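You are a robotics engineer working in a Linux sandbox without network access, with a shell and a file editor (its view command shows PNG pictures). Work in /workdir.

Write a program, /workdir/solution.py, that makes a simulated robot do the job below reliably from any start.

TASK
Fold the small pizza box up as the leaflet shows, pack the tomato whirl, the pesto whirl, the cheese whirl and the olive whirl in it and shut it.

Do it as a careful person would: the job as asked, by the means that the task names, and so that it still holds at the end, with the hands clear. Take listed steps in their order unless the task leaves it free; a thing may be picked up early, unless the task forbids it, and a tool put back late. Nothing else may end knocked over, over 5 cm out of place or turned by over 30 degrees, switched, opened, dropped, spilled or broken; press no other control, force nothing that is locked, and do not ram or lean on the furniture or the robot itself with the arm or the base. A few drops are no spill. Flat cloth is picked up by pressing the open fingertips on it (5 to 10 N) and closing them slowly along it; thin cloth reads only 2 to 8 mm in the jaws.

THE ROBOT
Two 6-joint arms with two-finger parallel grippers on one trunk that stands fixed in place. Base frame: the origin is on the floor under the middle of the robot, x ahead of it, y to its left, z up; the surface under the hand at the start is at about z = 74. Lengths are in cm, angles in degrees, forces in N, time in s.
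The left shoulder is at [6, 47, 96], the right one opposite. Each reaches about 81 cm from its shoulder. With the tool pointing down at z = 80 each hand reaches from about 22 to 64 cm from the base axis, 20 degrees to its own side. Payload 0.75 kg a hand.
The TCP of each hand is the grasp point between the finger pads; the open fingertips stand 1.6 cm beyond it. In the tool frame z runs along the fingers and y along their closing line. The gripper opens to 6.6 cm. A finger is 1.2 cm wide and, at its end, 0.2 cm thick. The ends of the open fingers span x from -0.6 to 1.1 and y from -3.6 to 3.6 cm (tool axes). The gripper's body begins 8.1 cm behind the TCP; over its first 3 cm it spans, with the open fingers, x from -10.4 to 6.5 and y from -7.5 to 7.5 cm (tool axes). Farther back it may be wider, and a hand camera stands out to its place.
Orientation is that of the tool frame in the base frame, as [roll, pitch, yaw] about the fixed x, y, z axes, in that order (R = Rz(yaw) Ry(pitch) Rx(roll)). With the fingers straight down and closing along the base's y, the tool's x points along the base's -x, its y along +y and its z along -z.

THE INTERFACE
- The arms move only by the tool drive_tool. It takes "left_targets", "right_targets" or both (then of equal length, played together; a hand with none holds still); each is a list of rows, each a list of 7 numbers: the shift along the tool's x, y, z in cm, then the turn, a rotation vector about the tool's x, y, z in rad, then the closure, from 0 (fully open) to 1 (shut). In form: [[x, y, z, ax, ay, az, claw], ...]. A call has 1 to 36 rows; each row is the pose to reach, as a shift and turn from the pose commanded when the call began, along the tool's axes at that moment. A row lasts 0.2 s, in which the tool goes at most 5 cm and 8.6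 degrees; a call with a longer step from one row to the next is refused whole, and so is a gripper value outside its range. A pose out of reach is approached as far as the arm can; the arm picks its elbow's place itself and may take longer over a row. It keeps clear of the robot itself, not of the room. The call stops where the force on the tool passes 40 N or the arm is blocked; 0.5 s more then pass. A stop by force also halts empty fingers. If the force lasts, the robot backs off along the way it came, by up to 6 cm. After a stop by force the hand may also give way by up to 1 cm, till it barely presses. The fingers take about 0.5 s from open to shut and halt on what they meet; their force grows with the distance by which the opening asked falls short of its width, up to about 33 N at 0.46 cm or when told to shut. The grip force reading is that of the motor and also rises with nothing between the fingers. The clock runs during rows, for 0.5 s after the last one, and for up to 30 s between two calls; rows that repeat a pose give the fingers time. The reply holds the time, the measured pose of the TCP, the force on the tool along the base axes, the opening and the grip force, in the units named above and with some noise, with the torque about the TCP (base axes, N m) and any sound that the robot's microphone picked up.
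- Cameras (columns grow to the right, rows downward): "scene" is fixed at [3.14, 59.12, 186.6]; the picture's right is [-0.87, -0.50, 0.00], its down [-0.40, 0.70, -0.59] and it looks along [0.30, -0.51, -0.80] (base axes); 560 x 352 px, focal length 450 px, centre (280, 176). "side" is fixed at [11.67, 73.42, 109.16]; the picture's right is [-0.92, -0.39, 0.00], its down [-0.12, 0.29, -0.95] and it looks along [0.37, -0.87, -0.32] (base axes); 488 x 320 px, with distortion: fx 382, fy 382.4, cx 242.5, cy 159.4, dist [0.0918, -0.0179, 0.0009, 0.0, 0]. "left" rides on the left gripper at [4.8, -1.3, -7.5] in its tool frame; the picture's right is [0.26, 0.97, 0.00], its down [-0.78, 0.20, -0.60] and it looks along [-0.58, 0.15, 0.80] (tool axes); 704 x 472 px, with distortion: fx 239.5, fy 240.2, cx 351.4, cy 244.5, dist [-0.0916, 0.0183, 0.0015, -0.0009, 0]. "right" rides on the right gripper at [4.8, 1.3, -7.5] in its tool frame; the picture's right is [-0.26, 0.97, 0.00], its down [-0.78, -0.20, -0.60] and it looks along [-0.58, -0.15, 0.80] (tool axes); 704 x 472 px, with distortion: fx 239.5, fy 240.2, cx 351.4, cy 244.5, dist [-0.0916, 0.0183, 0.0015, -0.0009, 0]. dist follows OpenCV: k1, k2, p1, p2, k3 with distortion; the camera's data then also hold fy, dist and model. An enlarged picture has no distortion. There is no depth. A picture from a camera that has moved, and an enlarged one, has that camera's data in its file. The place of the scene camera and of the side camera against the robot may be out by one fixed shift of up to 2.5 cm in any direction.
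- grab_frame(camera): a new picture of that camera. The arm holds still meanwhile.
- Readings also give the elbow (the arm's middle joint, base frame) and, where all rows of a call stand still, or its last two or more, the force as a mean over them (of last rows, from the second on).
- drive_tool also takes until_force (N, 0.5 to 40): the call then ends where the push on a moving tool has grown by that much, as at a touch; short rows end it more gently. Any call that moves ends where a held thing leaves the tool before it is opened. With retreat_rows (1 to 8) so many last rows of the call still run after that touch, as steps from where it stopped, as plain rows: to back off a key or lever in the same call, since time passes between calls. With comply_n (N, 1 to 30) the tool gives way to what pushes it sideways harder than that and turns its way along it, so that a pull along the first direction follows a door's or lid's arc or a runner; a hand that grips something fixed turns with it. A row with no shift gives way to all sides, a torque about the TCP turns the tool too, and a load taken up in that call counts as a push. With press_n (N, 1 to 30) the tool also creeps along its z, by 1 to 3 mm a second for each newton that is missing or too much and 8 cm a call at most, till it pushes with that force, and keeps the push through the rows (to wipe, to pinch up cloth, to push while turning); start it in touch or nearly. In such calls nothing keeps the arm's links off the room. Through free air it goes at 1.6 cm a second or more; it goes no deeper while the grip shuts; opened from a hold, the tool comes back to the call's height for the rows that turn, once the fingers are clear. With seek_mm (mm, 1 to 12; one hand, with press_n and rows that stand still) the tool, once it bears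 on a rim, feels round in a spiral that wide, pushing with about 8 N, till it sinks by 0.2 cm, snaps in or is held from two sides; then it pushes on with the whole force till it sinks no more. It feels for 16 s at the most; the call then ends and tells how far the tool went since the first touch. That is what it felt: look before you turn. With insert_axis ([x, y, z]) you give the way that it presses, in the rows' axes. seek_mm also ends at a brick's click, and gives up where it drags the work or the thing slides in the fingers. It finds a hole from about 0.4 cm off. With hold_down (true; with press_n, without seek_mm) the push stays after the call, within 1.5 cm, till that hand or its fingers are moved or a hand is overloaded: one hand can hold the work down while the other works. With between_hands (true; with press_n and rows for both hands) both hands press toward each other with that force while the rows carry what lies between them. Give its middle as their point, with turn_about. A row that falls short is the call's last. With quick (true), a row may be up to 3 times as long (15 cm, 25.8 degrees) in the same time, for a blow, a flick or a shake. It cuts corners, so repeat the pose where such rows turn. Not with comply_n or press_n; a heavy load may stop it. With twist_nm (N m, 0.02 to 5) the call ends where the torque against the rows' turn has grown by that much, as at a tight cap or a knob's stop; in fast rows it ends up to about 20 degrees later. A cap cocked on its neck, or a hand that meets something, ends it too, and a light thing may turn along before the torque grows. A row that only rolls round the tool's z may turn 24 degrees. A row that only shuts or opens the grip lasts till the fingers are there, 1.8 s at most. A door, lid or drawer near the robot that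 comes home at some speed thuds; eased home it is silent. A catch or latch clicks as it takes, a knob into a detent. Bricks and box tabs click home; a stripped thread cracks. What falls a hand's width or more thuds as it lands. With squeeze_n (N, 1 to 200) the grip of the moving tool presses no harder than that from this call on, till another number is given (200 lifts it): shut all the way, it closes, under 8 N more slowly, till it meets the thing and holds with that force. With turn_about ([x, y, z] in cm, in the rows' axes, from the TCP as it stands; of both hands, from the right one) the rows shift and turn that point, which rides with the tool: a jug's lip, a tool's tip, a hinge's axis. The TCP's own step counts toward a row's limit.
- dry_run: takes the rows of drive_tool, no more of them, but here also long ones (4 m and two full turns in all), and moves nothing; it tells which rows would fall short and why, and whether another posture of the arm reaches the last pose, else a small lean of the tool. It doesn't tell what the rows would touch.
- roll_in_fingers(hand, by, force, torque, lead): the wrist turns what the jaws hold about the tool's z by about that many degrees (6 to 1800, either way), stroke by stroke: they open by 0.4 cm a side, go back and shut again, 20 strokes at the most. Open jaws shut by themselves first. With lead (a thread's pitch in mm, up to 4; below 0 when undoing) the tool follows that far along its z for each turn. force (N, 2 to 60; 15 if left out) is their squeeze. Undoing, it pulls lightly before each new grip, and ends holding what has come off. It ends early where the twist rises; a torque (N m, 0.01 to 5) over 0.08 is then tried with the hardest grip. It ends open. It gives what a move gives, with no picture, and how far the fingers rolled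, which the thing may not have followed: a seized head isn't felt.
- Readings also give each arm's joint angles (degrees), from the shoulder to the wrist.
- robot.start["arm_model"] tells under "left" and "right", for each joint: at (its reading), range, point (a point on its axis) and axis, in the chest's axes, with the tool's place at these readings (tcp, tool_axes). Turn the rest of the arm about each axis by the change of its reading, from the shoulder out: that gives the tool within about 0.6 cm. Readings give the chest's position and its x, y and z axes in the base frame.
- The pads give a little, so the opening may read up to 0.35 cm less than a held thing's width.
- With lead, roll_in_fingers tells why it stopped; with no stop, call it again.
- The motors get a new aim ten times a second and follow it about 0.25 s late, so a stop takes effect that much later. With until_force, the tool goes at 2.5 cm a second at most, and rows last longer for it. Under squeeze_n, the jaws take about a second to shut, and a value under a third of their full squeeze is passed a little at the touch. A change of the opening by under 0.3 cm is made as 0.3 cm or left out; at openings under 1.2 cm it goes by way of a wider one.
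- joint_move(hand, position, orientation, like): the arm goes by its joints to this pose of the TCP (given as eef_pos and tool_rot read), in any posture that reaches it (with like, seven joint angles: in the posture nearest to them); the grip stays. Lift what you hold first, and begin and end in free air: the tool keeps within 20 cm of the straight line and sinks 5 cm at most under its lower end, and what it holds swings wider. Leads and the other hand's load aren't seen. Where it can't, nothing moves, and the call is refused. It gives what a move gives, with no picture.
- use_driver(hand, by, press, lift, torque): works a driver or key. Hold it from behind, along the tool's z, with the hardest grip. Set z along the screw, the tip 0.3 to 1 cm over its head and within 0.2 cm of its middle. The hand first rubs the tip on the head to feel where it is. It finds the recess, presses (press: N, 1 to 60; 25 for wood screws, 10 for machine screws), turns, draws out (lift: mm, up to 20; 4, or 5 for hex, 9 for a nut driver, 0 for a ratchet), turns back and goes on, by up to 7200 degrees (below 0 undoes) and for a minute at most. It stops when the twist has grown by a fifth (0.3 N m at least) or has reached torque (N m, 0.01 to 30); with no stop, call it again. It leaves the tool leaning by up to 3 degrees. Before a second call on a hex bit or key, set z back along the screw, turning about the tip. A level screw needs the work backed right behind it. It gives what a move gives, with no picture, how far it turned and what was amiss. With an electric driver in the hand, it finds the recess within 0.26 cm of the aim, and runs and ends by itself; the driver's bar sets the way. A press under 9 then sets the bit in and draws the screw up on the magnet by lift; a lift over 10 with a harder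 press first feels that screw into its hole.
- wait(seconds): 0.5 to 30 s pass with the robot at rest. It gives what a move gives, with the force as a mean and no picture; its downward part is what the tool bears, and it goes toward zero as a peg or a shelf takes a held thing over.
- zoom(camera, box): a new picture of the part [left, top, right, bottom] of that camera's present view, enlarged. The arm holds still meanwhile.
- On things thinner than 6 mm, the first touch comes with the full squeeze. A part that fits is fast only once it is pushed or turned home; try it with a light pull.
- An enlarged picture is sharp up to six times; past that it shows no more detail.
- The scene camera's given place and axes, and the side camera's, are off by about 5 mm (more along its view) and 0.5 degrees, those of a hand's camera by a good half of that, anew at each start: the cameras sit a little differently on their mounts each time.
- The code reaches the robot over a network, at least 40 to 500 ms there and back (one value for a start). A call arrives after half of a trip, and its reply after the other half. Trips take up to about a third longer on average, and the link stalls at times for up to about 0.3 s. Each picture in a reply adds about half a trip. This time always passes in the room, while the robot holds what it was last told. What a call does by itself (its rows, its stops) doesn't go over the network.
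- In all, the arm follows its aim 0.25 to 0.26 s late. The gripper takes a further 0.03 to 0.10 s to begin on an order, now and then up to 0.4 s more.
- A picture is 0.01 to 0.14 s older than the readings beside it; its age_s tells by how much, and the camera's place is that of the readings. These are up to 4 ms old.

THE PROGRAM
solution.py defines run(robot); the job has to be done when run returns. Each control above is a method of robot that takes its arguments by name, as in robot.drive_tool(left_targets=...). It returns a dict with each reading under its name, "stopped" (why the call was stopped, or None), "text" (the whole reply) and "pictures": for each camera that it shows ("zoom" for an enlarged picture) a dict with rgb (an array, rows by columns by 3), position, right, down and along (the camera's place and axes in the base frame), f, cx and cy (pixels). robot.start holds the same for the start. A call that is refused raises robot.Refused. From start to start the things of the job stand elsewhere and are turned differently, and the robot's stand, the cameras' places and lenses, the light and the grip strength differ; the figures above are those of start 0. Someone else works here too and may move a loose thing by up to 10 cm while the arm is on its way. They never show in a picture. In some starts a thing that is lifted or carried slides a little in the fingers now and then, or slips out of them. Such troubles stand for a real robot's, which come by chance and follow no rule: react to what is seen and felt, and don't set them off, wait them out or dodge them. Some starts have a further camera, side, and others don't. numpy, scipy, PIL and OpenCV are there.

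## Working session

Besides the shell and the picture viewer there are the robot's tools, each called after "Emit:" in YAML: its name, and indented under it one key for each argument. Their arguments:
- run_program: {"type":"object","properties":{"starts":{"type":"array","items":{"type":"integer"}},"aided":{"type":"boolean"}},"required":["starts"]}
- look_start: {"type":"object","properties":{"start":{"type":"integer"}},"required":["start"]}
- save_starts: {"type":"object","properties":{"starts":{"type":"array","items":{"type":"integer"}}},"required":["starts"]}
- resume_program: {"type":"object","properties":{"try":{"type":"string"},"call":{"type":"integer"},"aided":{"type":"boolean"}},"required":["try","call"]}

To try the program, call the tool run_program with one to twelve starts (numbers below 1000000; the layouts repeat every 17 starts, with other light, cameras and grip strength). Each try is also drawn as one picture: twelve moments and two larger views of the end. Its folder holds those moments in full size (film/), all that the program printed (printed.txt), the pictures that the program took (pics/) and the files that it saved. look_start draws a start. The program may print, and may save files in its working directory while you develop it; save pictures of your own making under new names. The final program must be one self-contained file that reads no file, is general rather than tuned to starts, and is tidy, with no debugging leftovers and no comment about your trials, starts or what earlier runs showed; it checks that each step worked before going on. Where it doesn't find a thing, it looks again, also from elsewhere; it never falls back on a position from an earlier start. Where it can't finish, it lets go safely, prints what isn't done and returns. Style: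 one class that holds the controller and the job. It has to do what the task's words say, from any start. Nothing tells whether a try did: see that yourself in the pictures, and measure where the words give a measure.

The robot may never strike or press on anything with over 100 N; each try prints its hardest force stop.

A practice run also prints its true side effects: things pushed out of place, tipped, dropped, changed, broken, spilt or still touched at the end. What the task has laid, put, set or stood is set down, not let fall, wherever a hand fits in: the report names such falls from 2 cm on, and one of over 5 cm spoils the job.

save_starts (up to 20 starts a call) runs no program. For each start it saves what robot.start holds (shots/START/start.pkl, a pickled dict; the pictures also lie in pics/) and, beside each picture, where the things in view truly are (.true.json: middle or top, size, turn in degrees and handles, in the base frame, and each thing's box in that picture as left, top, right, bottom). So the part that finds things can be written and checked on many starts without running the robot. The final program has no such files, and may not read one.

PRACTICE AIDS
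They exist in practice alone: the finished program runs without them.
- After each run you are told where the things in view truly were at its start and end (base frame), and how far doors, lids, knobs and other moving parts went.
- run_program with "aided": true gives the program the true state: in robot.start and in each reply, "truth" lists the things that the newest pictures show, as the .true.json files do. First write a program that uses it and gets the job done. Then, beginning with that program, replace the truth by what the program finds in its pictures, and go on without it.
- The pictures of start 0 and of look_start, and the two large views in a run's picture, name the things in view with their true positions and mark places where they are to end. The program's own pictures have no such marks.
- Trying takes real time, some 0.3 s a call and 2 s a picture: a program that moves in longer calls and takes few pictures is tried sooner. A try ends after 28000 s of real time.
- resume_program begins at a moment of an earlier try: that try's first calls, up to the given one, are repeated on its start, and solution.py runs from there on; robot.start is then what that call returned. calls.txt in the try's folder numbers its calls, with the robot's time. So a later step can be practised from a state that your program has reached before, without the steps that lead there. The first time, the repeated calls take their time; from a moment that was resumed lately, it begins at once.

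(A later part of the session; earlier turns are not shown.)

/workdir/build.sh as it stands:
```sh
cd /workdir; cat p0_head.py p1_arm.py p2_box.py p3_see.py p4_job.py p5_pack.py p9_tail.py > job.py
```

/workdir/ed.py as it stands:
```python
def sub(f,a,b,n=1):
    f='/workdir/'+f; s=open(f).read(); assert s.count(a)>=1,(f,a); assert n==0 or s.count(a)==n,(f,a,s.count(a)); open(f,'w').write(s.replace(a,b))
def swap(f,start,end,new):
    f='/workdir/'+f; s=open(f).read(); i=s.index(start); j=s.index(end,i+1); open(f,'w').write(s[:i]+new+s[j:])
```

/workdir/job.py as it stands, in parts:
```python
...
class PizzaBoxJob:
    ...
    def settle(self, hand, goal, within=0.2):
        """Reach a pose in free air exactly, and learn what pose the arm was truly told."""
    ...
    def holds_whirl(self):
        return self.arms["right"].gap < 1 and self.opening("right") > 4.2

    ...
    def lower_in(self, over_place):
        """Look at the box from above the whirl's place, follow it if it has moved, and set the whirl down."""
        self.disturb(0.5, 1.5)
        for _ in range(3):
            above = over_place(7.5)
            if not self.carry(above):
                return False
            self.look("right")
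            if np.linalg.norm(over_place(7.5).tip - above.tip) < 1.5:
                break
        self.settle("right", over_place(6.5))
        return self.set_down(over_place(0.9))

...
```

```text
truly, at the end (base frame, cm): small pizza box middle [36.2, 6.5, 74.1], turned -179.0 degrees; tomato whirl middle [34.3, 4.0, 75.4], turned -65.0 degrees; small pizza box inside top [36.2, 6.3, 74.3], turned -179.0 degrees; pesto whirl middle [40.8, 3.8, 75.4], turned -48.0 degrees; cheese whirl middle [34.3, 9.9, 75.4], turned -39.0 degrees; olive whirl middle [40.6, 10.6, 75.4], turned 90.0 degrees; small baking tray middle [34.7, -38.9, 74.5], turned -116.0 degrees; small pizza box wall top middle [36.1, 14.9, 79.3], turned to 86.2 degrees (shut 90.0, open 0.0); small pizza box front wall middle [36.1, 15.2, 76.7], turned to 89.5 degrees (shut 90.0, open 0.0); small pizza box inner wall middle [36.1, 14.5, 76.8], turned to 94.0 degrees (shut 90.0, open 0.0); small pizza box right front ear middle [30.8, 14.8, 76.7], turned to 89.6 degrees (shut 90.0, open 0.0); small pizza box lid flap middle [36.1, 14.2, 76.5], turned to 86.2 degrees (shut 90.0, open 0.0); small pizza box left front ear middle [41.3, 14.9, 76.7], turned to 89.6 degrees (shut 90.0, open 0.0); small pizza box back wall middle [36.3, -2.2, 76.7], turned to 89.6 degrees (shut 90.0, open 0.0); small pizza box right back ear middle [30.9, -1.7, 76.7], turned to 92.4 degrees (shut 90.0, open 0.0); small pizza box lid middle [36.2, 6.0, 78.9], turned to 92.7 degrees (shut 90.0, open 0.0)
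truly, parts that move: small pizza box right back ear turns from 90 (shut) to 0 (open) degrees: 0 at the start, -1.8 to 172 on the way, 92.4 at the end; small pizza box right lid wing turns from 90 (shut) to 0 (open) degrees: 0 at the start, 0 to 164.1 on the way, 88 at the end; small pizza box back wall turns from 90 (shut) to 0 (open) degrees: -0 at the start, -0.8 to 90.6 on the way, 89.6 at the end; small pizza box right side turns from 90 (shut) to 0 (open) degrees: 0 at the start, 0 to 135.6 on the way, 89.6 at the end; small pizza box lid turns from 90 (shut) to 0 (open) degrees: 0 at the start, -1.3 to 92.7 on the way, 92.7 at the end; small pizza box left back ear turns from 90 (shut) to 0 (open) degrees: 0 at the start, -7.3 to 172 on the way, 92.1 at the end; small pizza box left lid wing turns from 90 (shut) to 0 (open) degrees: 0 at the start, 0 to 172 on the way, 92.5 at the end; small pizza box lid flap turns from 90 (shut) to 0 (open) degrees: 0 at the start, 0 to 122.7 on the way, 86.2 at the end

start 286: the program ran to its end; ended at 1563 s after 855 calls; force stops 4, the hardest at 40 N; side effects: wj whirl0 was dropped, not set down; tomato whirl was let fall 6 cm into its place; picture: runs/114_start286/film.png
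truly, at the start (base frame, cm): small pizza box middle [33.1, 11.2, 74.1], turned 161.0 degrees; tomato whirl middle [28.0, -39.0, 75.5], turned -93.0 degrees; small pizza box inside top [33.1, 11.1, 74.3], turned 161.0 degrees; pesto whirl middle [27.6, -47.5, 75.5], turned -23.0 degrees; cheese whirl middle [36.6, -39.4, 75.5], turned 47.0 degrees; olive whirl middle [36.2, -48.0, 75.5], turned 117.0 degrees; small pizza box back wall middle [29.5, 0.6, 74.1], turned to -0.0 degrees (shut 90.0, open 0.0); small pizza box lid middle [26.0, -9.5, 74.1], turned to 0.0 degrees (shut 90.0, open 0.0); small pizza box left lid wing middle [35.0, -12.9, 74.1], turned to 0.0 degrees (shut 90.0, open 0.0); small pizza box left back ear middle [39.6, -2.8, 74.1], turned to 0.0 degrees (shut 90.0, open 0.0); small pizza box right lid wing middle [16.7, -6.6, 74.1], turned to 0.0 degrees (shut 90.0, open 0.0); small pizza box right back ear middle [19.4, 4.2, 74.1], turned to 0.0 degrees (shut 90.0, open 0.0); small baking tray middle [32.1, -43.5, 74.5], turned -93.0 degrees; small pizza box lid flap middle [22.7, -19.2, 74.1], turned to 0.0 degrees (shut 90.0, open 0.0); small pizza box left side middle [43.3, 7.8, 74.1], turned to -0.0 degrees (shut 90.0, open 0.0); small pizza box right side middle [23.0, 14.7, 74.1], turned to -0.0 degrees (shut 90.0, open 0.0)
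truly, at the end (base frame, cm): small pizza box middle [34.7, 6.2, 74.1], turned -180.0 degrees; tomato whirl middle [32.2, 4.0, 75.4], turned -95.0 degrees; small pizza box inside top [34.7, 6.0, 74.3], turned -180.0 degrees; pesto whirl middle [38.3, 3.9, 75.4], turned -24.0 degrees; cheese whirl middle [32.5, 9.9, 75.4], turned 48.0 degrees; olive whirl middle [38.6, 10.2, 75.4], turned 119.0 degrees; small pizza box wall top middle [34.6, 14.5, 79.3], turned to 85.9 degrees (shut 90.0, open 0.0); small pizza box front wall middle [34.6, 14.9, 76.7], turned to 89.5 degrees (shut 90.0, open 0.0); small baking tray middle [32.1, -43.5, 74.5], turned -93.0 degrees; small pizza box inner wall middle [34.6, 14.2, 76.8], turned to 93.3 degrees (shut 90.0, open 0.0); small pizza box right front ear middle [29.4, 14.5, 76.7], turned to 89.6 degrees (shut 90.0, open 0.0); small pizza box left front ear middle [39.8, 14.6, 76.7], turned to 89.6 degrees (shut 90.0, open 0.0); small pizza box lid flap middle [34.6, 13.7, 76.5], turned to 85.7 degrees (shut 90.0, open 0.0); small pizza box back wall middle [34.7, -2.6, 76.7], turned to 88.1 degrees (shut 90.0, open 0.0); small pizza box lid middle [34.7, 5.5, 78.9], turned to 94.2 degrees (shut 90.0, open 0.0); small pizza box left back ear middle [40.0, -1.9, 76.7], turned to 93.5 degrees (shut 90.0, open 0.0)
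truly, parts that move: small pizza box back wall turns from 90 (shut) to 0 (open) degrees: -0 at the start, -0.5 to 90.6 on the way, 88.1 at the end; small pizza box lid turns from 90 (shut) to 0 (open) degrees: 0 at the start, -0.4 to 94.2 on the way, 94.2 at the end; small pizza box left lid wing turns from 90 (shut) to 0 (open) degrees: 0 at the start, 0 to 172 on the way, 89.8 at the end; small pizza box left back ear turns from 90 (shut) to 0 (open) degrees: 0 at the start, -18.6 to 172 on the way, 93.5 at the end; small pizza box right lid wing turns from 90 (shut) to 0 (open) degrees: 0 at the start, 0 to 171.3 on the way, 88.6 at the end; small pizza box right back ear turns from 90 (shut) to 0 (open) degrees: 0 at the start, -5.4 to 172 on the way, 93.4 at the end; small pizza box lid flap turns from 90 (shut) to 0 (open) degrees: 0 at the start, 0 to 122.3 on the way, 85.7 at the end; small pizza box left side turns from 90 (shut) to 0 (open) degrees: -0 at the start, -0 to 143.5 on the way, 89.7 at the end

start 287: the program ran to its end; ended at 1381 s after 739 calls; force stops 2, the hardest at 40 N; side effects: wj whirl0 was dropped, not set down; tomato whirl was let fall 6 cm into its place; picture: runs/114_start287/film.png
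truly, at the start (base frame, cm): small pizza box middle [31.0, 19.3, 74.1], turned -108.0 degrees; tomato whirl middle [56.8, -17.4, 75.5], turned -50.0 degrees; small pizza box inside top [31.1, 19.2, 74.3], turned -108.0 degrees; pesto whirl middle [62.4, -23.9, 75.5], turned 20.0 degrees; cheese whirl middle [63.4, -11.8, 75.5], turned 90.0 degrees; olive whirl middle [68.9, -18.4, 75.5], turned 160.0 degrees; small pizza box right side middle [27.7, 9.1, 74.1], turned to -0.0 degrees (shut 90.0, open 0.0); small pizza box right front ear middle [17.0, 12.6, 74.1], turned to -0.0 degrees (shut 90.0, open 0.0); small pizza box right back ear middle [38.3, 5.7, 74.1], turned to 0.0 degrees (shut 90.0, open 0.0); small pizza box front wall middle [20.3, 22.7, 74.1], turned to -0.0 degrees (shut 90.0, open 0.0); small pizza box back wall middle [41.7, 15.8, 74.1], turned to -0.0 degrees (shut 90.0, open 0.0); small pizza box wall top middle [17.5, 23.6, 74.1], turned to -0.0 degrees (shut 90.0, open 0.0); small pizza box inner wall middle [14.8, 24.5, 74.1], turned to -0.0 degrees (shut 90.0, open 0.0); small pizza box left side middle [34.3, 29.5, 74.1], turned to -0.0 degrees (shut 90.0, open 0.0); small pizza box right lid wing middle [49.2, 3.2, 74.1], turned to 0.0 degrees (shut 90.0, open 0.0); small pizza box left front ear middle [23.6, 32.9, 74.1], turned to -0.0 degrees (shut 90.0, open 0.0)
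truly, at the end (base frame, cm): small pizza box middle [33.9, 6.5, 74.1], turned -179.0 degrees; tomato whirl middle [31.8, 4.1, 75.4], turned -53.0 degrees; small pizza box inside top [33.9, 6.3, 74.3], turned -179.0 degrees; pesto whirl middle [37.7, 4.5, 75.4], turned 28.0 degrees; cheese whirl middle [32.1, 9.7, 75.4], turned 88.0 degrees; olive whirl middle [38.7, 10.1, 75.4], turned 167.0 degrees; small pizza box wall top middle [33.7, 14.8, 79.3], turned to 84.3 degrees (shut 90.0, open 0.0); small pizza box front wall middle [33.7, 15.2, 76.7], turned to 89.5 degrees (shut 90.0, open 0.0); small pizza box inner wall middle [33.7, 14.5, 76.8], turned to 94.8 degrees (shut 90.0, open 0.0); small pizza box left front ear middle [38.9, 15.0, 76.7], turned to 89.6 degrees (shut 90.0, open 0.0); small pizza box lid flap middle [33.7, 14.0, 76.6], turned to 86.0 degrees (shut 90.0, open 0.0); small pizza box back wall middle [34.1, -2.3, 76.7], turned to 88.0 degrees (shut 90.0, open 0.0); small pizza box right back ear middle [28.8, -1.8, 76.7], turned to 92.6 degrees (shut 90.0, open 0.0); small pizza box lid middle [33.9, 5.8, 79.0], turned to 93.8 degrees (shut 90.0, open 0.0); small pizza box left back ear middle [39.4, -1.6, 76.7], turned to 92.5 degrees (shut 90.0, open 0.0); small pizza box left side middle [42.1, 6.7, 76.7], turned to 89.7 degrees (shut 90.0, open 0.0)
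truly, parts that move: small pizza box right side turns from 90 (shut) to 0 (open) degrees: -0 at the start, -0 to 139.4 on the way, 89.7 at the end; small pizza box right front ear turns from 90 (shut) to 0 (open) degrees: -0 at the start, -9.4 to 147.8 on the way, 89.6 at the end; small pizza box right back ear turns from 90 (shut) to 0 (open) degrees: 0 at the start, -9.4 to 172 on the way, 92.6 at the end; small pizza box front wall turns from 90 (shut) to 0 (open) degrees: -0 at the start, -0.1 to 90.5 on the way, 89.5 at the end; small pizza box back wall turns from 90 (shut) to 0 (open) degrees: -0 at the start, -0.6 to 90.6 on the way, 88 at the end; small pizza box wall top turns from 90 (shut) to 0 (open) degrees: -0 at the start, -0.1 to 97.9 on the way, 84.3 at the end; small pizza box inner wall turns from 90 (shut) to 0 (open) degrees: -0 at the start, -0.1 to 109 on the way, 94.8 at the end; small pizza box left side turns from 90 (shut) to 0 (open) degrees: -0 at the start, -0 to 140.2 on the way, 89.7 at the end

start 288: the program ran to its end; ended at 1584 s after 801 calls; force stops 1, the hardest at 40 N; side effects: wj whirl0 was dropped, not set down; tomato whirl was let fall 6 cm into its place; picture: runs/114_start288/film.png
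truly, at the start (base frame, cm): small pizza box middle [35.6, 9.7, 74.1], turned 173.0 degrees; tomato whirl middle [31.8, -39.0, 75.5], turned -69.0 degrees; small pizza box inside top [35.6, 9.5, 74.3], turned 173.0 degrees; pesto whirl middle [34.8, -47.0, 75.5], turned 1.0 degrees; cheese whirl middle [39.8, -35.9, 75.5], turned 71.0 degrees; olive whirl middle [42.9, -44.0, 75.5], turned 141.0 degrees; small pizza box back wall middle [34.2, -1.5, 74.1], turned to -0.0 degrees (shut 90.0, open 0.0); small pizza box right back ear middle [23.6, -0.1, 74.1], turned to 0.0 degrees (shut 90.0, open 0.0); small pizza box right side middle [24.9, 11.0, 74.1], turned to -0.0 degrees (shut 90.0, open 0.0); small pizza box right lid wing middle [23.2, -11.2, 74.1], turned to 0.0 degrees (shut 90.0, open 0.0); small pizza box lid middle [32.8, -12.1, 74.1], turned to 0.0 degrees (shut 90.0, open 0.0); small pizza box left back ear middle [44.8, -2.8, 74.1], turned to 0.0 degrees (shut 90.0, open 0.0); small baking tray middle [37.3, -41.5, 74.5], turned -69.0 degrees; small pizza box left lid wing middle [42.4, -13.6, 74.1], turned to 0.0 degrees (shut 90.0, open 0.0); small pizza box left side middle [46.2, 8.3, 74.1], turned to -0.0 degrees (shut 90.0, open 0.0); small pizza box lid flap middle [31.6, -22.2, 74.1], turned to 0.0 degrees (shut 90.0, open 0.0)
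truly, at the end (base frame, cm): small pizza box middle [35.2, 5.8, 74.1], turned -179.0 degrees; tomato whirl middle [33.1, 3.1, 75.4], turned -74.0 degrees; small pizza box inside top [35.2, 5.6, 74.3], turned -179.0 degrees; pesto whirl middle [39.0, 3.3, 75.4], turned -2.0 degrees; cheese whirl middle [32.8, 9.2, 75.4], turned 70.0 degrees; olive whirl middle [39.1, 9.7, 75.4], turned 140.0 degrees; small pizza box wall top middle [35.0, 14.2, 79.3], turned to 85.6 degrees (shut 90.0, open 0.0); small baking tray middle [37.3, -41.5, 74.5], turned -69.0 degrees; small pizza box front wall middle [35.0, 14.5, 76.7], turned to 89.5 degrees (shut 90.0, open 0.0); small pizza box inner wall middle [35.0, 13.8, 76.8], turned to 93.5 degrees (shut 90.0, open 0.0); small pizza box right front ear middle [29.8, 14.0, 76.7], turned to 89.6 degrees (shut 90.0, open 0.0); small pizza box left front ear middle [40.2, 14.3, 76.7], turned to 89.6 degrees (shut 90.0, open 0.0); small pizza box lid flap middle [35.0, 13.3, 76.5], turned to 85.5 degrees (shut 90.0, open 0.0); small pizza box back wall middle [35.4, -2.9, 76.7], turned to 87.9 degrees (shut 90.0, open 0.0); small pizza box right back ear middle [30.1, -2.6, 76.7], turned to 90.1 degrees (shut 90.0, open 0.0); small pizza box left back ear middle [40.7, -2.4, 76.7], turned to 90.1 degrees (shut 90.0, open 0.0)
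truly, parts that move: small pizza box back wall turns from 90 (shut) to 0 (open) degrees: -0 at the start, -0.7 to 90.7 on the way, 87.9 at the end; small pizza box right back ear turns from 90 (shut) to 0 (open) degrees: 0 at the start, -2.5 to 172 on the way, 90.1 at the end; small pizza box right side turns from 90 (shut) to 0 (open) degrees: -0 at the start, -0 to 136.1 on the way, 89.6 at the end; small pizza box right lid wing turns from 90 (shut) to 0 (open) degrees: 0 at the start, 0 to 172 on the way, 89.4 at the end; small pizza box lid turns from 90 (shut) to 0 (open) degrees: 0 at the start, -1.2 to 94.3 on the way, 94.3 at the end; small pizza box left back ear turns from 90 (shut) to 0 (open) degrees: 0 at the start, -17.1 to 172 on the way, 90.1 at the end; small pizza box left lid wing turns from 90 (shut) to 0 (open) degrees: 0 at the start, 0 to 170.9 on the way, 89.6 at the end; small pizza box left side turns from 90 (shut) to 0 (open) degrees: -0 at the start, -0 to 142.9 on the way, 89.6 at the end

start 289: the program ran to its end; ended at 1551 s after 822 calls; force stops 1, the hardest at 40 N; side effects: wj whirl1 was dropped, not set down; pesto whirl was let fall 5 cm into its place; picture: runs/114_start289/film.png
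truly, at the start (base frame, cm): small pizza box middle [33.2, 11.5, 74.1], turned -151.0 degrees; tomato whirl middle [46.4, -33.0, 75.5], turned -70.0 degrees; small pizza box inside top [33.3, 11.3, 74.3], turned -151.0 degrees; pesto whirl middle [49.4, -41.1, 75.5], turned 0.0 degrees; cheese whirl middle [54.5, -30.1, 75.5], turned 70.0 degrees; olive whirl middle [57.4, -38.1, 75.5], turned 140.0 degrees; small pizza box back wall middle [38.7, 1.7, 74.1], turned to -0.0 degrees (shut 90.0, open 0.0); small pizza box right back ear middle [29.3, -3.5, 74.1], turned to 0.0 degrees (shut 90.0, open 0.0); small pizza box right side middle [23.8, 6.3, 74.1], turned to -0.0 degrees (shut 90.0, open 0.0); small pizza box lid middle [43.9, -7.6, 74.1], turned to 0.0 degrees (shut 90.0, open 0.0); small pizza box left back ear middle [48.0, 7.0, 74.1], turned to 0.0 degrees (shut 90.0, open 0.0); small pizza box right lid wing middle [35.6, -12.7, 74.1], turned to 0.0 degrees (shut 90.0, open 0.0); small pizza box left side middle [42.5, 16.7, 74.1], turned to -0.0 degrees (shut 90.0, open 0.0); small pizza box left lid wing middle [52.5, -3.2, 74.1], turned to 0.0 degrees (shut 90.0, open 0.0); small baking tray middle [51.9, -35.6, 74.5], turned -70.0 degrees; small pizza box front wall middle [27.7, 21.3, 74.1], turned to -0.0 degrees (shut 90.0, open 0.0)
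truly, at the end (base frame, cm): small pizza box middle [34.9, 6.1, 74.1], turned -179.0 degrees; tomato whirl middle [32.8, 3.4, 75.4], turned -73.0 degrees; small pizza box inside top [34.9, 5.9, 74.3], turned -179.0 degrees; pesto whirl middle [38.6, 3.5, 75.4], turned -5.0 degrees; cheese whirl middle [32.7, 9.3, 75.4], turned 68.0 degrees; olive whirl middle [39.0, 9.7, 75.4], turned 147.0 degrees; small pizza box wall top middle [34.8, 14.4, 79.3], turned to 84.8 degrees (shut 90.0, open 0.0); small pizza box front wall middle [34.8, 14.7, 76.7], turned to 89.5 degrees (shut 90.0, open 0.0); small pizza box inner wall middle [34.8, 14.0, 76.8], turned to 94.4 degrees (shut 90.0, open 0.0); small pizza box left front ear middle [40.0, 14.5, 76.7], turned to 89.6 degrees (shut 90.0, open 0.0); small pizza box lid flap middle [34.8, 13.6, 76.5], turned to 85.8 degrees (shut 90.0, open 0.0); small baking tray middle [51.9, -35.6, 74.5], turned -70.0 degrees; small pizza box back wall middle [35.0, -2.7, 76.7], turned to 88.2 degrees (shut 90.0, open 0.0); small pizza box right back ear middle [29.7, -2.3, 76.7], turned to 90.3 degrees (shut 90.0, open 0.0); small pizza box left back ear middle [40.3, -2.2, 76.7], turned to 90.4 degrees (shut 90.0, open 0.0); small pizza box lid middle [34.9, 5.4, 78.9], turned to 94.0 degrees (shut 90.0, open 0.0)
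truly, parts that move: small pizza box back wall turns from 90 (shut) to 0 (open) degrees: -0 at the start, -5.7 to 90.6 on the way, 88.2 at the end; small pizza box right back ear turns from 90 (shut) to 0 (open) degrees: 0 at the start, -12.3 to 172 on the way, 90.3 at the end; small pizza box right side turns from 90 (shut) to 0 (open) degrees: -0 at the start, -0 to 141 on the way, 89.6 at the end; small pizza box lid turns from 90 (shut) to 0 (open) degrees: 0 at the start, -0.5 to 94 on the way, 94 at the end; small pizza box left back ear turns from 90 (shut) to 0 (open) degrees: 0 at the start, -16.5 to 172 on the way, 90.4 at the end; small pizza box right lid wing turns from 90 (shut) to 0 (open) degrees: 0 at the start, 0 to 172 on the way, 89.3 at the end; small pizza box left side turns from 90 (shut) to 0 (open) degrees: -0 at the start, -0 to 142.8 on the way, 89.6 at the end; small pizza box left lid wing turns from 90 (shut) to 0 (open) degrees: 0 at the start, 0 to 165.9 on the way, 88.9 at the end

start 290: the program ran to its end; ended at 1599 s after 807 calls; force stops 1, the hardest at 40 N; side effects: wj whirl1 was dropped, not set down; pesto whirl was let fall 6 cm into its place; picture: runs/114_start290/film.png
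truly, at the start (base frame, cm): small pizza box middle [41.1, 13.0, 74.1], turned 175.0 degrees; tomato whirl middle [48.4, -27.9, 75.5], turned -99.0 degrees; small pizza box inside top [41.0, 12.9, 74.3], turned 175.0 degrees; pesto whirl middle [47.1, -36.4, 75.5], turned -29.0 degrees; cheese whirl middle [56.9, -29.2, 75.5], turned 41.0 degrees; olive whirl middle [55.6, -37.7, 75.5], turned 111.0 degrees; small pizza box back wall middle [40.2, 1.9, 74.1], turned to -0.0 degrees (shut 90.0, open 0.0); small pizza box right back ear middle [29.5, 2.7, 74.1], turned to 0.0 degrees (shut 90.0, open 0.0); small pizza box lid middle [39.3, -8.8, 74.1], turned to 0.0 degrees (shut 90.0, open 0.0); small pizza box right lid wing middle [29.6, -8.4, 74.1], turned to 0.0 degrees (shut 90.0, open 0.0); small pizza box right side middle [30.4, 13.9, 74.1], turned to -0.0 degrees (shut 90.0, open 0.0); small pizza box left back ear middle [50.8, 1.1, 74.1], turned to 0.0 degrees (shut 90.0, open 0.0); small pizza box left lid wing middle [49.0, -9.9, 74.1], turned to 0.0 degrees (shut 90.0, open 0.0); small pizza box lid flap middle [38.5, -19.0, 74.1], turned to 0.0 degrees (shut 90.0, open 0.0); small pizza box left side middle [51.7, 12.2, 74.1], turned to -0.0 degrees (shut 90.0, open 0.0); small baking tray middle [52.0, -32.8, 74.5], turned -99.0 degrees
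truly, at the end (base frame, cm): small pizza box middle [35.7, 7.8, 74.1], turned 180.0 degrees; tomato whirl middle [33.2, 5.4, 75.4], turned -91.0 degrees; small pizza box inside top [35.7, 7.6, 74.3], turned 180.0 degrees; pesto whirl middle [39.0, 5.2, 75.4], turned -40.0 degrees; cheese whirl middle [34.0, 11.4, 75.4], turned 38.0 degrees; olive whirl middle [40.2, 12.3, 75.4], turned 117.0 degrees; small pizza box wall top middle [35.7, 16.2, 79.3], turned to 85.0 degrees (shut 90.0, open 0.0); small pizza box front wall middle [35.7, 16.5, 76.7], turned to 89.5 degrees (shut 90.0, open 0.0); small pizza box right front ear middle [30.5, 16.2, 76.7], turned to 89.6 degrees (shut 90.0, open 0.0); small pizza box inner wall middle [35.7, 15.8, 76.8], turned to 94.1 degrees (shut 90.0, open 0.0); small pizza box lid flap middle [35.7, 15.3, 76.7], turned to 86.3 degrees (shut 90.0, open 0.0); small pizza box left front ear middle [41.0, 16.1, 76.7], turned to 89.6 degrees (shut 90.0, open 0.0); small baking tray middle [52.0, -32.8, 74.5], turned -99.0 degrees; small pizza box lid middle [35.7, 7.1, 79.0], turned to 93.6 degrees (shut 90.0, open 0.0); small pizza box right side middle [27.5, 7.9, 76.7], turned to 89.7 degrees (shut 90.0, open 0.0); small pizza box right lid wing middle [28.0, 7.5, 77.0], turned to 90.3 degrees (shut 90.0, open 0.0)
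truly, parts that move: small pizza box back wall turns from 90 (shut) to 0 (open) degrees: -0 at the start, -0.9 to 90.6 on the way, 88.1 at the end; small pizza box right back ear turns from 90 (shut) to 0 (open) degrees: 0 at the start, -2.7 to 172 on the way, 93.3 at the end; small pizza box lid turns from 90 (shut) to 0 (open) degrees: 0 at the start, -1.1 to 93.6 on the way, 93.6 at the end; small pizza box right lid wing turns from 90 (shut) to 0 (open) degrees: 0 at the start, 0 to 171.8 on the way, 90.3 at the end; small pizza box right side turns from 90 (shut) to 0 (open) degrees: -0 at the start, -0 to 136.3 on the way, 89.7 at the end; small pizza box left back ear turns from 90 (shut) to 0 (open) degrees: 0 at the start, -15.4 to 172 on the way, 93.3 at the end; small pizza box left lid wing turns from 90 (shut) to 0 (open) degrees: 0 at the start, 0 to 172 on the way, 90.5 at the end; small pizza box lid flap turns from 90 (shut) to 0 (open) degrees: 0 at the start, 0 to 120.9 on the way, 86.3 at the end

start 291: the program ran to its end; ended at 1652 s after 842 calls; force stops 3, the hardest at 40 N; side effects: wj whirl0 was dropped, not set down; tomato whirl was let fall 6 cm into its place; picture: runs/114_start291/film.png
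truly, at the start (base frame, cm): small pizza box middle [53.0, 21.6, 74.1], turned 158.0 degrees; tomato whirl middle [44.3, -30.4, 75.5], turned -121.0 degrees; small pizza box inside top [52.9, 21.5, 74.3], turned 158.0 degrees; pesto whirl middle [39.8, -37.8, 75.5], turned -51.0 degrees; cheese whirl middle [51.6, -34.8, 75.5], turned 19.0 degrees; olive whirl middle [47.2, -42.2, 75.5], turned 89.0 degrees; small pizza box right lid wing middle [35.5, 4.8, 74.1], turned to 0.0 degrees (shut 90.0, open 0.0); small pizza box lid middle [44.6, 1.4, 74.1], turned to 0.0 degrees (shut 90.0, open 0.0); small pizza box right back ear middle [38.8, 15.4, 74.1], turned to 0.0 degrees (shut 90.0, open 0.0); small pizza box lid flap middle [40.7, -8.1, 74.1], turned to 0.0 degrees (shut 90.0, open 0.0); small pizza box back wall middle [48.7, 11.3, 74.1], turned to -0.0 degrees (shut 90.0, open 0.0); small pizza box left lid wing middle [53.4, -2.6, 74.1], turned to 0.0 degrees (shut 90.0, open 0.0); small pizza box right side middle [43.1, 25.7, 74.1], turned to -0.0 degrees (shut 90.0, open 0.0); small pizza box left back ear middle [58.6, 7.2, 74.1], turned to 0.0 degrees (shut 90.0, open 0.0); small baking tray middle [45.7, -36.3, 74.5], turned -121.0 degrees; small pizza box left side middle [62.9, 17.5, 74.1], turned to -0.0 degrees (shut 90.0, open 0.0)
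truly, at the end (base frame, cm): small pizza box middle [38.6, 8.8, 74.1], turned -180.0 degrees; tomato whirl middle [36.2, 6.6, 75.4], turned -64.0 degrees; small pizza box inside top [38.6, 8.7, 74.3], turned -180.0 degrees; pesto whirl middle [42.3, 6.5, 75.4], turned -52.0 degrees; cheese whirl middle [35.5, 11.9, 75.4], turned 17.0 degrees; olive whirl middle [42.7, 12.9, 75.4], turned 85.0 degrees; small pizza box wall top middle [38.6, 17.2, 79.3], turned to 85.6 degrees (shut 90.0, open 0.0); small pizza box right front ear middle [33.3, 17.2, 76.7], turned to 89.6 degrees (shut 90.0, open 0.0); small pizza box front wall middle [38.6, 17.5, 76.7], turned to 89.5 degrees (shut 90.0, open 0.0); small pizza box inner wall middle [38.6, 16.8, 76.8], turned to 93.6 degrees (shut 90.0, open 0.0); small pizza box lid flap middle [38.6, 16.4, 76.5], turned to 86.1 degrees (shut 90.0, open 0.0); small baking tray middle [45.6, -36.1, 74.5], turned -121.0 degrees; small pizza box left front ear middle [43.8, 17.2, 76.7], turned to 89.6 degrees (shut 90.0, open 0.0); small pizza box lid middle [38.6, 8.2, 78.9], turned to 93.8 degrees (shut 90.0, open 0.0); small pizza box right side middle [30.4, 8.8, 76.7], turned to 89.6 degrees (shut 90.0, open 0.0); small pizza box right lid wing middle [30.9, 8.4, 76.9], turned to 90.0 degrees (shut 90.0, open 0.0)
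truly, parts that move: small pizza box right lid wing turns from 90 (shut) to 0 (open) degrees: 0 at the start, 0 to 171.9 on the way, 90 at the end; small pizza box lid turns from 90 (shut) to 0 (open) degrees: 0 at the start, -0.9 to 93.8 on the way, 93.8 at the end; small pizza box right back ear turns from 90 (shut) to 0 (open) degrees: 0 at the start, -11.1 to 172 on the way, 90.4 at the end; small pizza box lid flap turns from 90 (shut) to 0 (open) degrees: 0 at the start, 0 to 118.7 on the way, 86.1 at the end; small pizza box back wall turns from 90 (shut) to 0 (open) degrees: -0 at the start, -0.4 to 90.6 on the way, 88.5 at the end; small pizza box left lid wing turns from 90 (shut) to 0 (open) degrees: 0 at the start, 0 to 168.6 on the way, 88.5 at the end; small pizza box right side turns from 90 (shut) to 0 (open) degrees: -0 at the start, -0 to 140.4 on the way, 89.6 at the end; small pizza box left back ear turns from 90 (shut) to 0 (open) degrees: 0 at the start, -10.7 to 172 on the way, 90.4 at the end
```

```bash
cd /workdir && cp old/sol_108.py solution.py; for r in runs/114_start*; do echo -n "## ${r##*start}: "; sed -n '/== 9 /,/== 10 /p' $r/log.txt | grep -E "^(PUT|PICK|Trying)|STOP" | sed -E 's/PICK \[ *(-?[0-9.]+) +(-?[0-9.]+) *\] turn (-?[0-9]+) lean [0-9]+/\1,\2/; s/ lean [0-9]+ depth 1.6//; s/ True//; s/FAULT //; s/ +/ /g' | cut -c1-50 | tr '\n' '|'; echo; grep PACKED $r/log.txt | tail -1 | sed 's/.*{/     {/; s/, 1.3//g'; done; grep -h "Trying" runs/11[34]_start*/log.txt | sort | uniq -c
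```

```text
## 272: -12.,39.4|PUT 0 |-14.7,47.2 False|-13.6,38.9|PUT 1 drop|-3.5,2.6|PUT 1 |-19.8,36.6|PUT 2 |-22.5,44.6|PUT 3 (-1.1, -1.1)|-5.1,-4.9|PUT 3 | 863 put r STOP at -4.9,-4.7,4.8 e 0.0,0.0,0.0 w2.|-5.,-4.5|PUT 3 |
     {'tom': [2.4, 2.5], 'pes': [-3.7, 2.6], 'che': [2.1, -3.8], 'oli': [-4.6, -4.0]}
## 281: 2.8,44.|PUT 0 |3.6,52.3|PUT 1 (-1.7, 0)|-4.6,1.7|PUT 1 |-5.4,44.4|PUT 2 drop|1.9,-3.4|PUT 2 |-4.3,53.5|PUT 3 |
     {'tom': [2.6, 2.4], 'pes': [-3.7, 2.5], 'che': [2.2, -3.4], 'oli': [-4.6, -4.4]}
## 282: -9.6,37.9|PUT 0 |-8.6,46.3|PUT 1 (-1.7, 0)|-17.6,38.3|PUT 2 |-16.4,47.3|PUT 3 drop|-3.2,-2.9 False|-3.1,-2.9 False|-4.5,2.4|PUT 1 |-3.1,-2.9 False|-3.3,-2.9 False|
     {'tom': [2.6, 2.5], 'pes': [-4.0, 2.4], 'che': [1.8, -3.4], 'oli': [-3.3, -3.1]}
## 283: 5.1,39.6|PUT 0 drop|2.4,2.5|PUT 0 |5.6,48.2|PUT 1 |-3.2,40.1|PUT 2 |-2.5,48.6|PUT 3 (-1.4, 0)|
     {'tom': [2.3, 2.5], 'pes': [-3.7, 2.6], 'che': [2.1, -3.3], 'oli': [-4.8, -3.1]}
## 284: -1.1,38.2|PUT 0 |-0.7,46.8|PUT 1 drop|-3.5,2.1|PUT 1 |-9.4,38.2|PUT 2 |-9.6,47.1|PUT 3 (-1.1, -1.1)|
     {'tom': [2.3, 2.7], 'pes': [-3.7, 2.4], 'che': [1.5, -3.4], 'oli': [-5.0, -4.5]}
## 285: 3.1,39.6|PUT 0 |7.1,47.1|PUT 1 (-1.7, 0)|-3.9,43.|PUT 2 drop|2.1,-3.7|PUT 2 |0.3,51.1|PUT 3 |
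     {'tom': [1.9, 2.5], 'pes': [-4.6, 2.7], 'che': [1.9, -3.4], 'oli': [-4.4, -4.1]}
## 286: 6.3,44.8|PUT 0 drop|2.4,2.3|PUT 0 |6.9,53.3|PUT 1 |-1.9,45.2|PUT 2 |-1.5,54.|PUT 3 (-1.4, 0)|-4.8,-3.4|PUT 3 |
     {'tom': [2.5, 2.1], 'pes': [-3.6, 2.3], 'che': [2.2, -3.7], 'oli': [-3.9, -3.9]}
## 287: -22.7,24.2|PUT 0 drop|2.3,2.4|PUT 0 |-28.1,30.8|PUT 1 |-29.4,19.|PUT 2 |-34.5,27.|PUT 3 (-1.4, 0)|
     {'tom': [2.1, 2.4], 'pes': [-3.8, 2.1], 'che': [1.7, -3.2], 'oli': [-4.8, -3.4]}
## 288: 4.,44.6|PUT 0 drop|2.3,2.6|PUT 0 |1.1,52.7|PUT 1 |-4.1,41.8|PUT 2 |-6.8,49.9|PUT 3 (-1.4, 0)|-4.5,-3.4|PUT 3 |
     {'tom': [2.1, 2.7], 'pes': [-3.7, 2.7], 'che': [2.3, -3.4], 'oli': [-4.0, -3.7]}
## 289: -11.3,39.3|PUT 0 |-14.1,47.3|PUT 1 drop|-3.5,2.4|PUT 1 |-19.1,36.4|PUT 2 |-22.,44.6|PUT 3 (-1.1, -1.1)|-4.5,-4.3|PUT 3 |
     {'tom': [2.1, 2.7], 'pes': [-3.8, 2.6], 'che': [2.1, -3.3], 'oli': [-4.2, -3.7]}
## 290: -12.7,35.3|PUT 0 |-11.5,43.7|PUT 1 drop|-3.6,2.1|PUT 1 |-21.2,36.3|PUT 2 |-20.4,45.2|PUT 3 (-1.1, -1.1)|
     {'tom': [2.5, 2.4], 'pes': [-3.3, 2.5], 'che': [1.8, -3.5], 'oli': [-4.4, -4.5]}
## 291: -5.5,37.8|PUT 0 drop|2.1,2.4|PUT 0 |-1.,44.9|PUT 1 |-13.,41.7|PUT 2 |-8.6,49.3|PUT 3 (-1.4, 0)|-5.1,-3.4|PUT 3 |
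     {'tom': [2.4, 2.3], 'pes': [-3.7, 2.4], 'che': [3.1, -3.0], 'oli': [-4.0, -4.1]}
      1 Trying to fold up the sides: the left side doesn't stay up.
      6 Trying to pack the whirls: no whirl is to be seen.
```

```bash
cd /workdir && sed -n '/== 9 /,/== 10 /p' runs/114_start281/log.txt | tail -17 | cut -c1-150; echo; sed -n '/== 9 /,/== 10 /p' runs/114_start282/log.txt | grep -A32 "PUT 3" | tail -24 | cut -c1-170
```

```text
   820 pick r at -4.0,53.7,5.3 e -0.0,-0.1,0.1 w4.7/0.0 g4 F-2,1,-9 | 
PICK [-4.3 53.5] turn -135 lean 25 True
PUT 3 lean 25 depth 1.6  
   821 put r at -4.2,-3.3,7.0 e -0.2,-0.0,-0.5 w4.7/0.0 g4 F16,28,-4 | 
   822 lower_in r at -3.5,-3.3,7.0 e -0.2,0.0,-0.5 w4.7/0.0 g4 F16,27,-4 | 
 823 look r ok 22/52  box 35.9,6.4,179 e(-0.3,0.0,0) 
   827 set_down r at -3.7,-3.7,1.9 e -0.4,-0.4,1.0 w4.7/0.0 g4 F1,2,8 | 
   828 set_down r at -3.1,-3.3,11.1 e 0.2,-0.0,-0.8 w6.4/6.6 g0 F-2,-3,-7 | 
 830 look r ok 65/137  box 35.9,6.3,179 e(-0.3,-0.1,0) rbe=92/92 lbe=82/83
 830 whirls che 0.90 [-0.6 -0.5] | pes 0.81 [-0.7 -0.2] | tom 0.80 [-0.6 -0.3] | oli 0.71 [-0.8 -0.5]
 832 whirls che 0.88 [-0.7 -0.1]
 832 whirls pes 0.78 [-0.6  0.1]
 832 whirls tom 0.73 [-0.7  0.1]
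 832 whirls oli 0.77 [-0.7 -0.1]
     raised [0.0, 0.0, 0.0, 0.0] {'tom': [2.2, 2.3, 1.3], 'pes': [-4.1, 2.4, 1.3], 'che': [1.8, -3.5, 1.3], 'oli': [-5.0, -4.5, 1.3]}
PACKED [[2.4, -3.0], [-3.4, 2.6], [2.8, 2.6], [-4.1, -4.0]] {'tom': [2.6, 2.4, 1.3], 'pes': [-3.7, 2.5, 1.3], 'che': [2.2, -3.4, 1.3], 'oli': [-4.6, -
== 10 pack the whirls: ok t=1694 | rs=89 rbe=92 ba=29 rfe=90 rw=90 fr=89 li=-1 ls=89 lbe=83 fl=54 to=86 in=94 lfe=90 lw=95 @=36.2,6.4,179

 731 whirls che 0.83 [ 0.2 -0.6]
 731 whirls tom 0.78 [-0.1 -0.5]
 731 whirls pes 0.78 [-0.  -0.6]
 731 whirls 
     raised [0.0, 0.0, 0.0, 0.0] {'tom': [2.4, 1.9, 1.4], 'pes': [-4.5, 1.6, 1.4], 'che': [2.3, -3.9, 1.4], 'oli': [-2.8, -3.8, 1.4]}
PACKED [[2.1, -3.1], [2.4, 2.6], [-4.4, 2.3], [-3.2, -2.9]] {'tom': [2.0, 2.5, 1.3], 'pes': [-4.9, 2.3, 1.3], 'che': [1.8, -3.3, 1.3], 'oli': [-3.3, -3.1, 1.3]}
 734 whirls pes 0.75 [-0.  -0.5] | che 0.67 [ 0.7 -0.4] | oli 0.58 [ 0.5 -0.8]
 736 whirls 
     raised [0.0] {'tom': [2.4, 1.9, 1.4], 'pes': [-4.5, 1.6, 1.4], 'che': [2.3, -3.9, 1.4], 'oli': [-2.8, -3.8, 1.4]}
 742 whirls che 0.75 [ 0.3 -0.5] | pes 0.65 [-0.2 -0.5]
PICK [-3.2 -2.9] turn -135 lean 30 False
 745 look r ok 66/130  box 35.7,7.1,180 e(0.4,-0.6,-1) rbe=97/96 lbe=82/83
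 745 whirls che 0.87 [ 0.2 -0.8] | tom 0.85 [ 0.  -0.7] | pes 0.79 [-0.  -0.8] | oli 0.59 [ 0.3 -0.9]
 747 whirls che 0.83 [ 0.1 -0.6]
 747 whirls tom 0.78 [-0.1 -0.4]
 747 whirls pes 0.80 [-0.  -0.5]
 747 whirls oli 0.55 [ 0.2 -0.8]
     raised [0.0, 0.0, 0.0, 0.0] {'tom': [2.4, 1.9, 1.4], 'pes': [-4.5, 1.6, 1.4], 'che': [2.3, -3.9, 1.4], 'oli': [-2.8, -3.8, 1.4]}
PACKED [[2.0, -3.1], [2.4, 2.6], [-4.5, 2.4], [-3.1, -2.9]] {'tom': [2.0, 2.5, 1.3], 'pes': [-4.9, 2.3, 1.3], 'che': [1.8, -3.3, 1.3], 'oli': [-3.3, -3.1, 1.3]}
 750 whirls pes 0.75 [-0.  -0.5] | che 0.71 [ 0.5 -0.6] | oli 0.61 [ 0.5 -0.8]
 752 whirls oli 0.57 [ 0.1 -0.6]
     raised [0.0] {'tom': [2.4, 1.9, 1.4], 'pes': [-4.5, 1.6, 1.4], 'che': [2.3, -3.9, 1.4], 'oli': [-2.8, -3.8, 1.4]}
 756 whirls che 0.74 [ 0.6 -0.4] | pes 0.63 [-0.1 -0.5]
PICK [-3.1 -2.9] turn -135 lean 30 False
```

```bash
cd /workdir && python3 - <<'E'
from ed import *
sub('p5_pack.py','''        self.settle("right", over_place(6.5))
        return''','''        for height in (6.5, 4):
            if self.holds_whirl():
                self.settle("right", over_place(height))
        return''')
E
sh build.sh; awk 'length>120' job.py; python3 -m pyflakes job.py 2>/dev/null; cp job.py solution.py; cp job.py old/sol_115.py; mkdir -p old/p115; cp p[0-9]_*.py old/p115/; python3 -c "import solution"; diff old/sol_108.py solution.py | grep -c '^[<>]'; diff old/sol_108.py solution.py | grep '^>' | cut -c3-
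```

```text
63
PLACES = [(2.4, 2.6), (-3.3, 2.6), (2.4, -3.3), (-3.3, -3.3)]
# How far from the box's middle a whirl may lie for the wings and the flap to pass it: freely, and with a push.
CLEAR, TIGHT = 4.5, 4.9

# A place is free if no whirl lies nearer to it than this.
APART = 4.5

        self.missed, self.filled = [], set()
    def holds_whirl(self):
        return self.arms["right"].gap < 1 and self.opening("right") > 4.2

        held = self.holds_whirl() and self.move("right", *goals, carrying=True, **options) and self.holds_whirl()
        """Lower the whirl in the jaws to this pose, let go and rise. False if it didn't get there."""
        held = self.carry(self.goal(goal.tip + 1.6 * UP, goal.frame), goal, step=0.8, hold=1)
        tip = goal.tip if held else self.pose("right")[0]
        self.go("right", self.goal(gap=6.1, rest=3), self.goal(tip + 2.6 * UP), self.goal(tip + 11 * UP, gap=OPEN),
                step=1.5)
        self.disturb(0.3, 1)
        return held
                return False
        for height in (6.5, 4):
            if self.holds_whirl():
                self.settle("right", over_place(height))
        return self.set_down(over_place(0.9))
            if self.carry(*path) and self.lower_in(partial(at, *place)):
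                self.filled.add(place)
            if self.holds_whirl():
        self.filled.discard(place)
    def astray(self, packed, strict):
        """A whirl in the box that lies on another one, takes up two places, is in the lid's way or has fallen in."""
        if raised:
            return max(raised, key=lambda whirl: whirl.top[2])
        if len(packed) < (off < APART).any(0).sum():
        for whirl, nearest in zip(packed, off.argmin(1)):
            x, y, _ = self.in_box(whirl.top)
            if max(abs(x), -y) > (CLEAR if strict else TIGHT) or (strict and PLACES[nearest] not in self.filled):
                return whirl
        return None
        for turn in range(14):
            whirl, loose = self.astray(packed, strict=turn < 9), []
            staying = [other for other in packed if other is not whirl or other.raised]
            room = self.off_places(staying).min(0, initial=APART)
```

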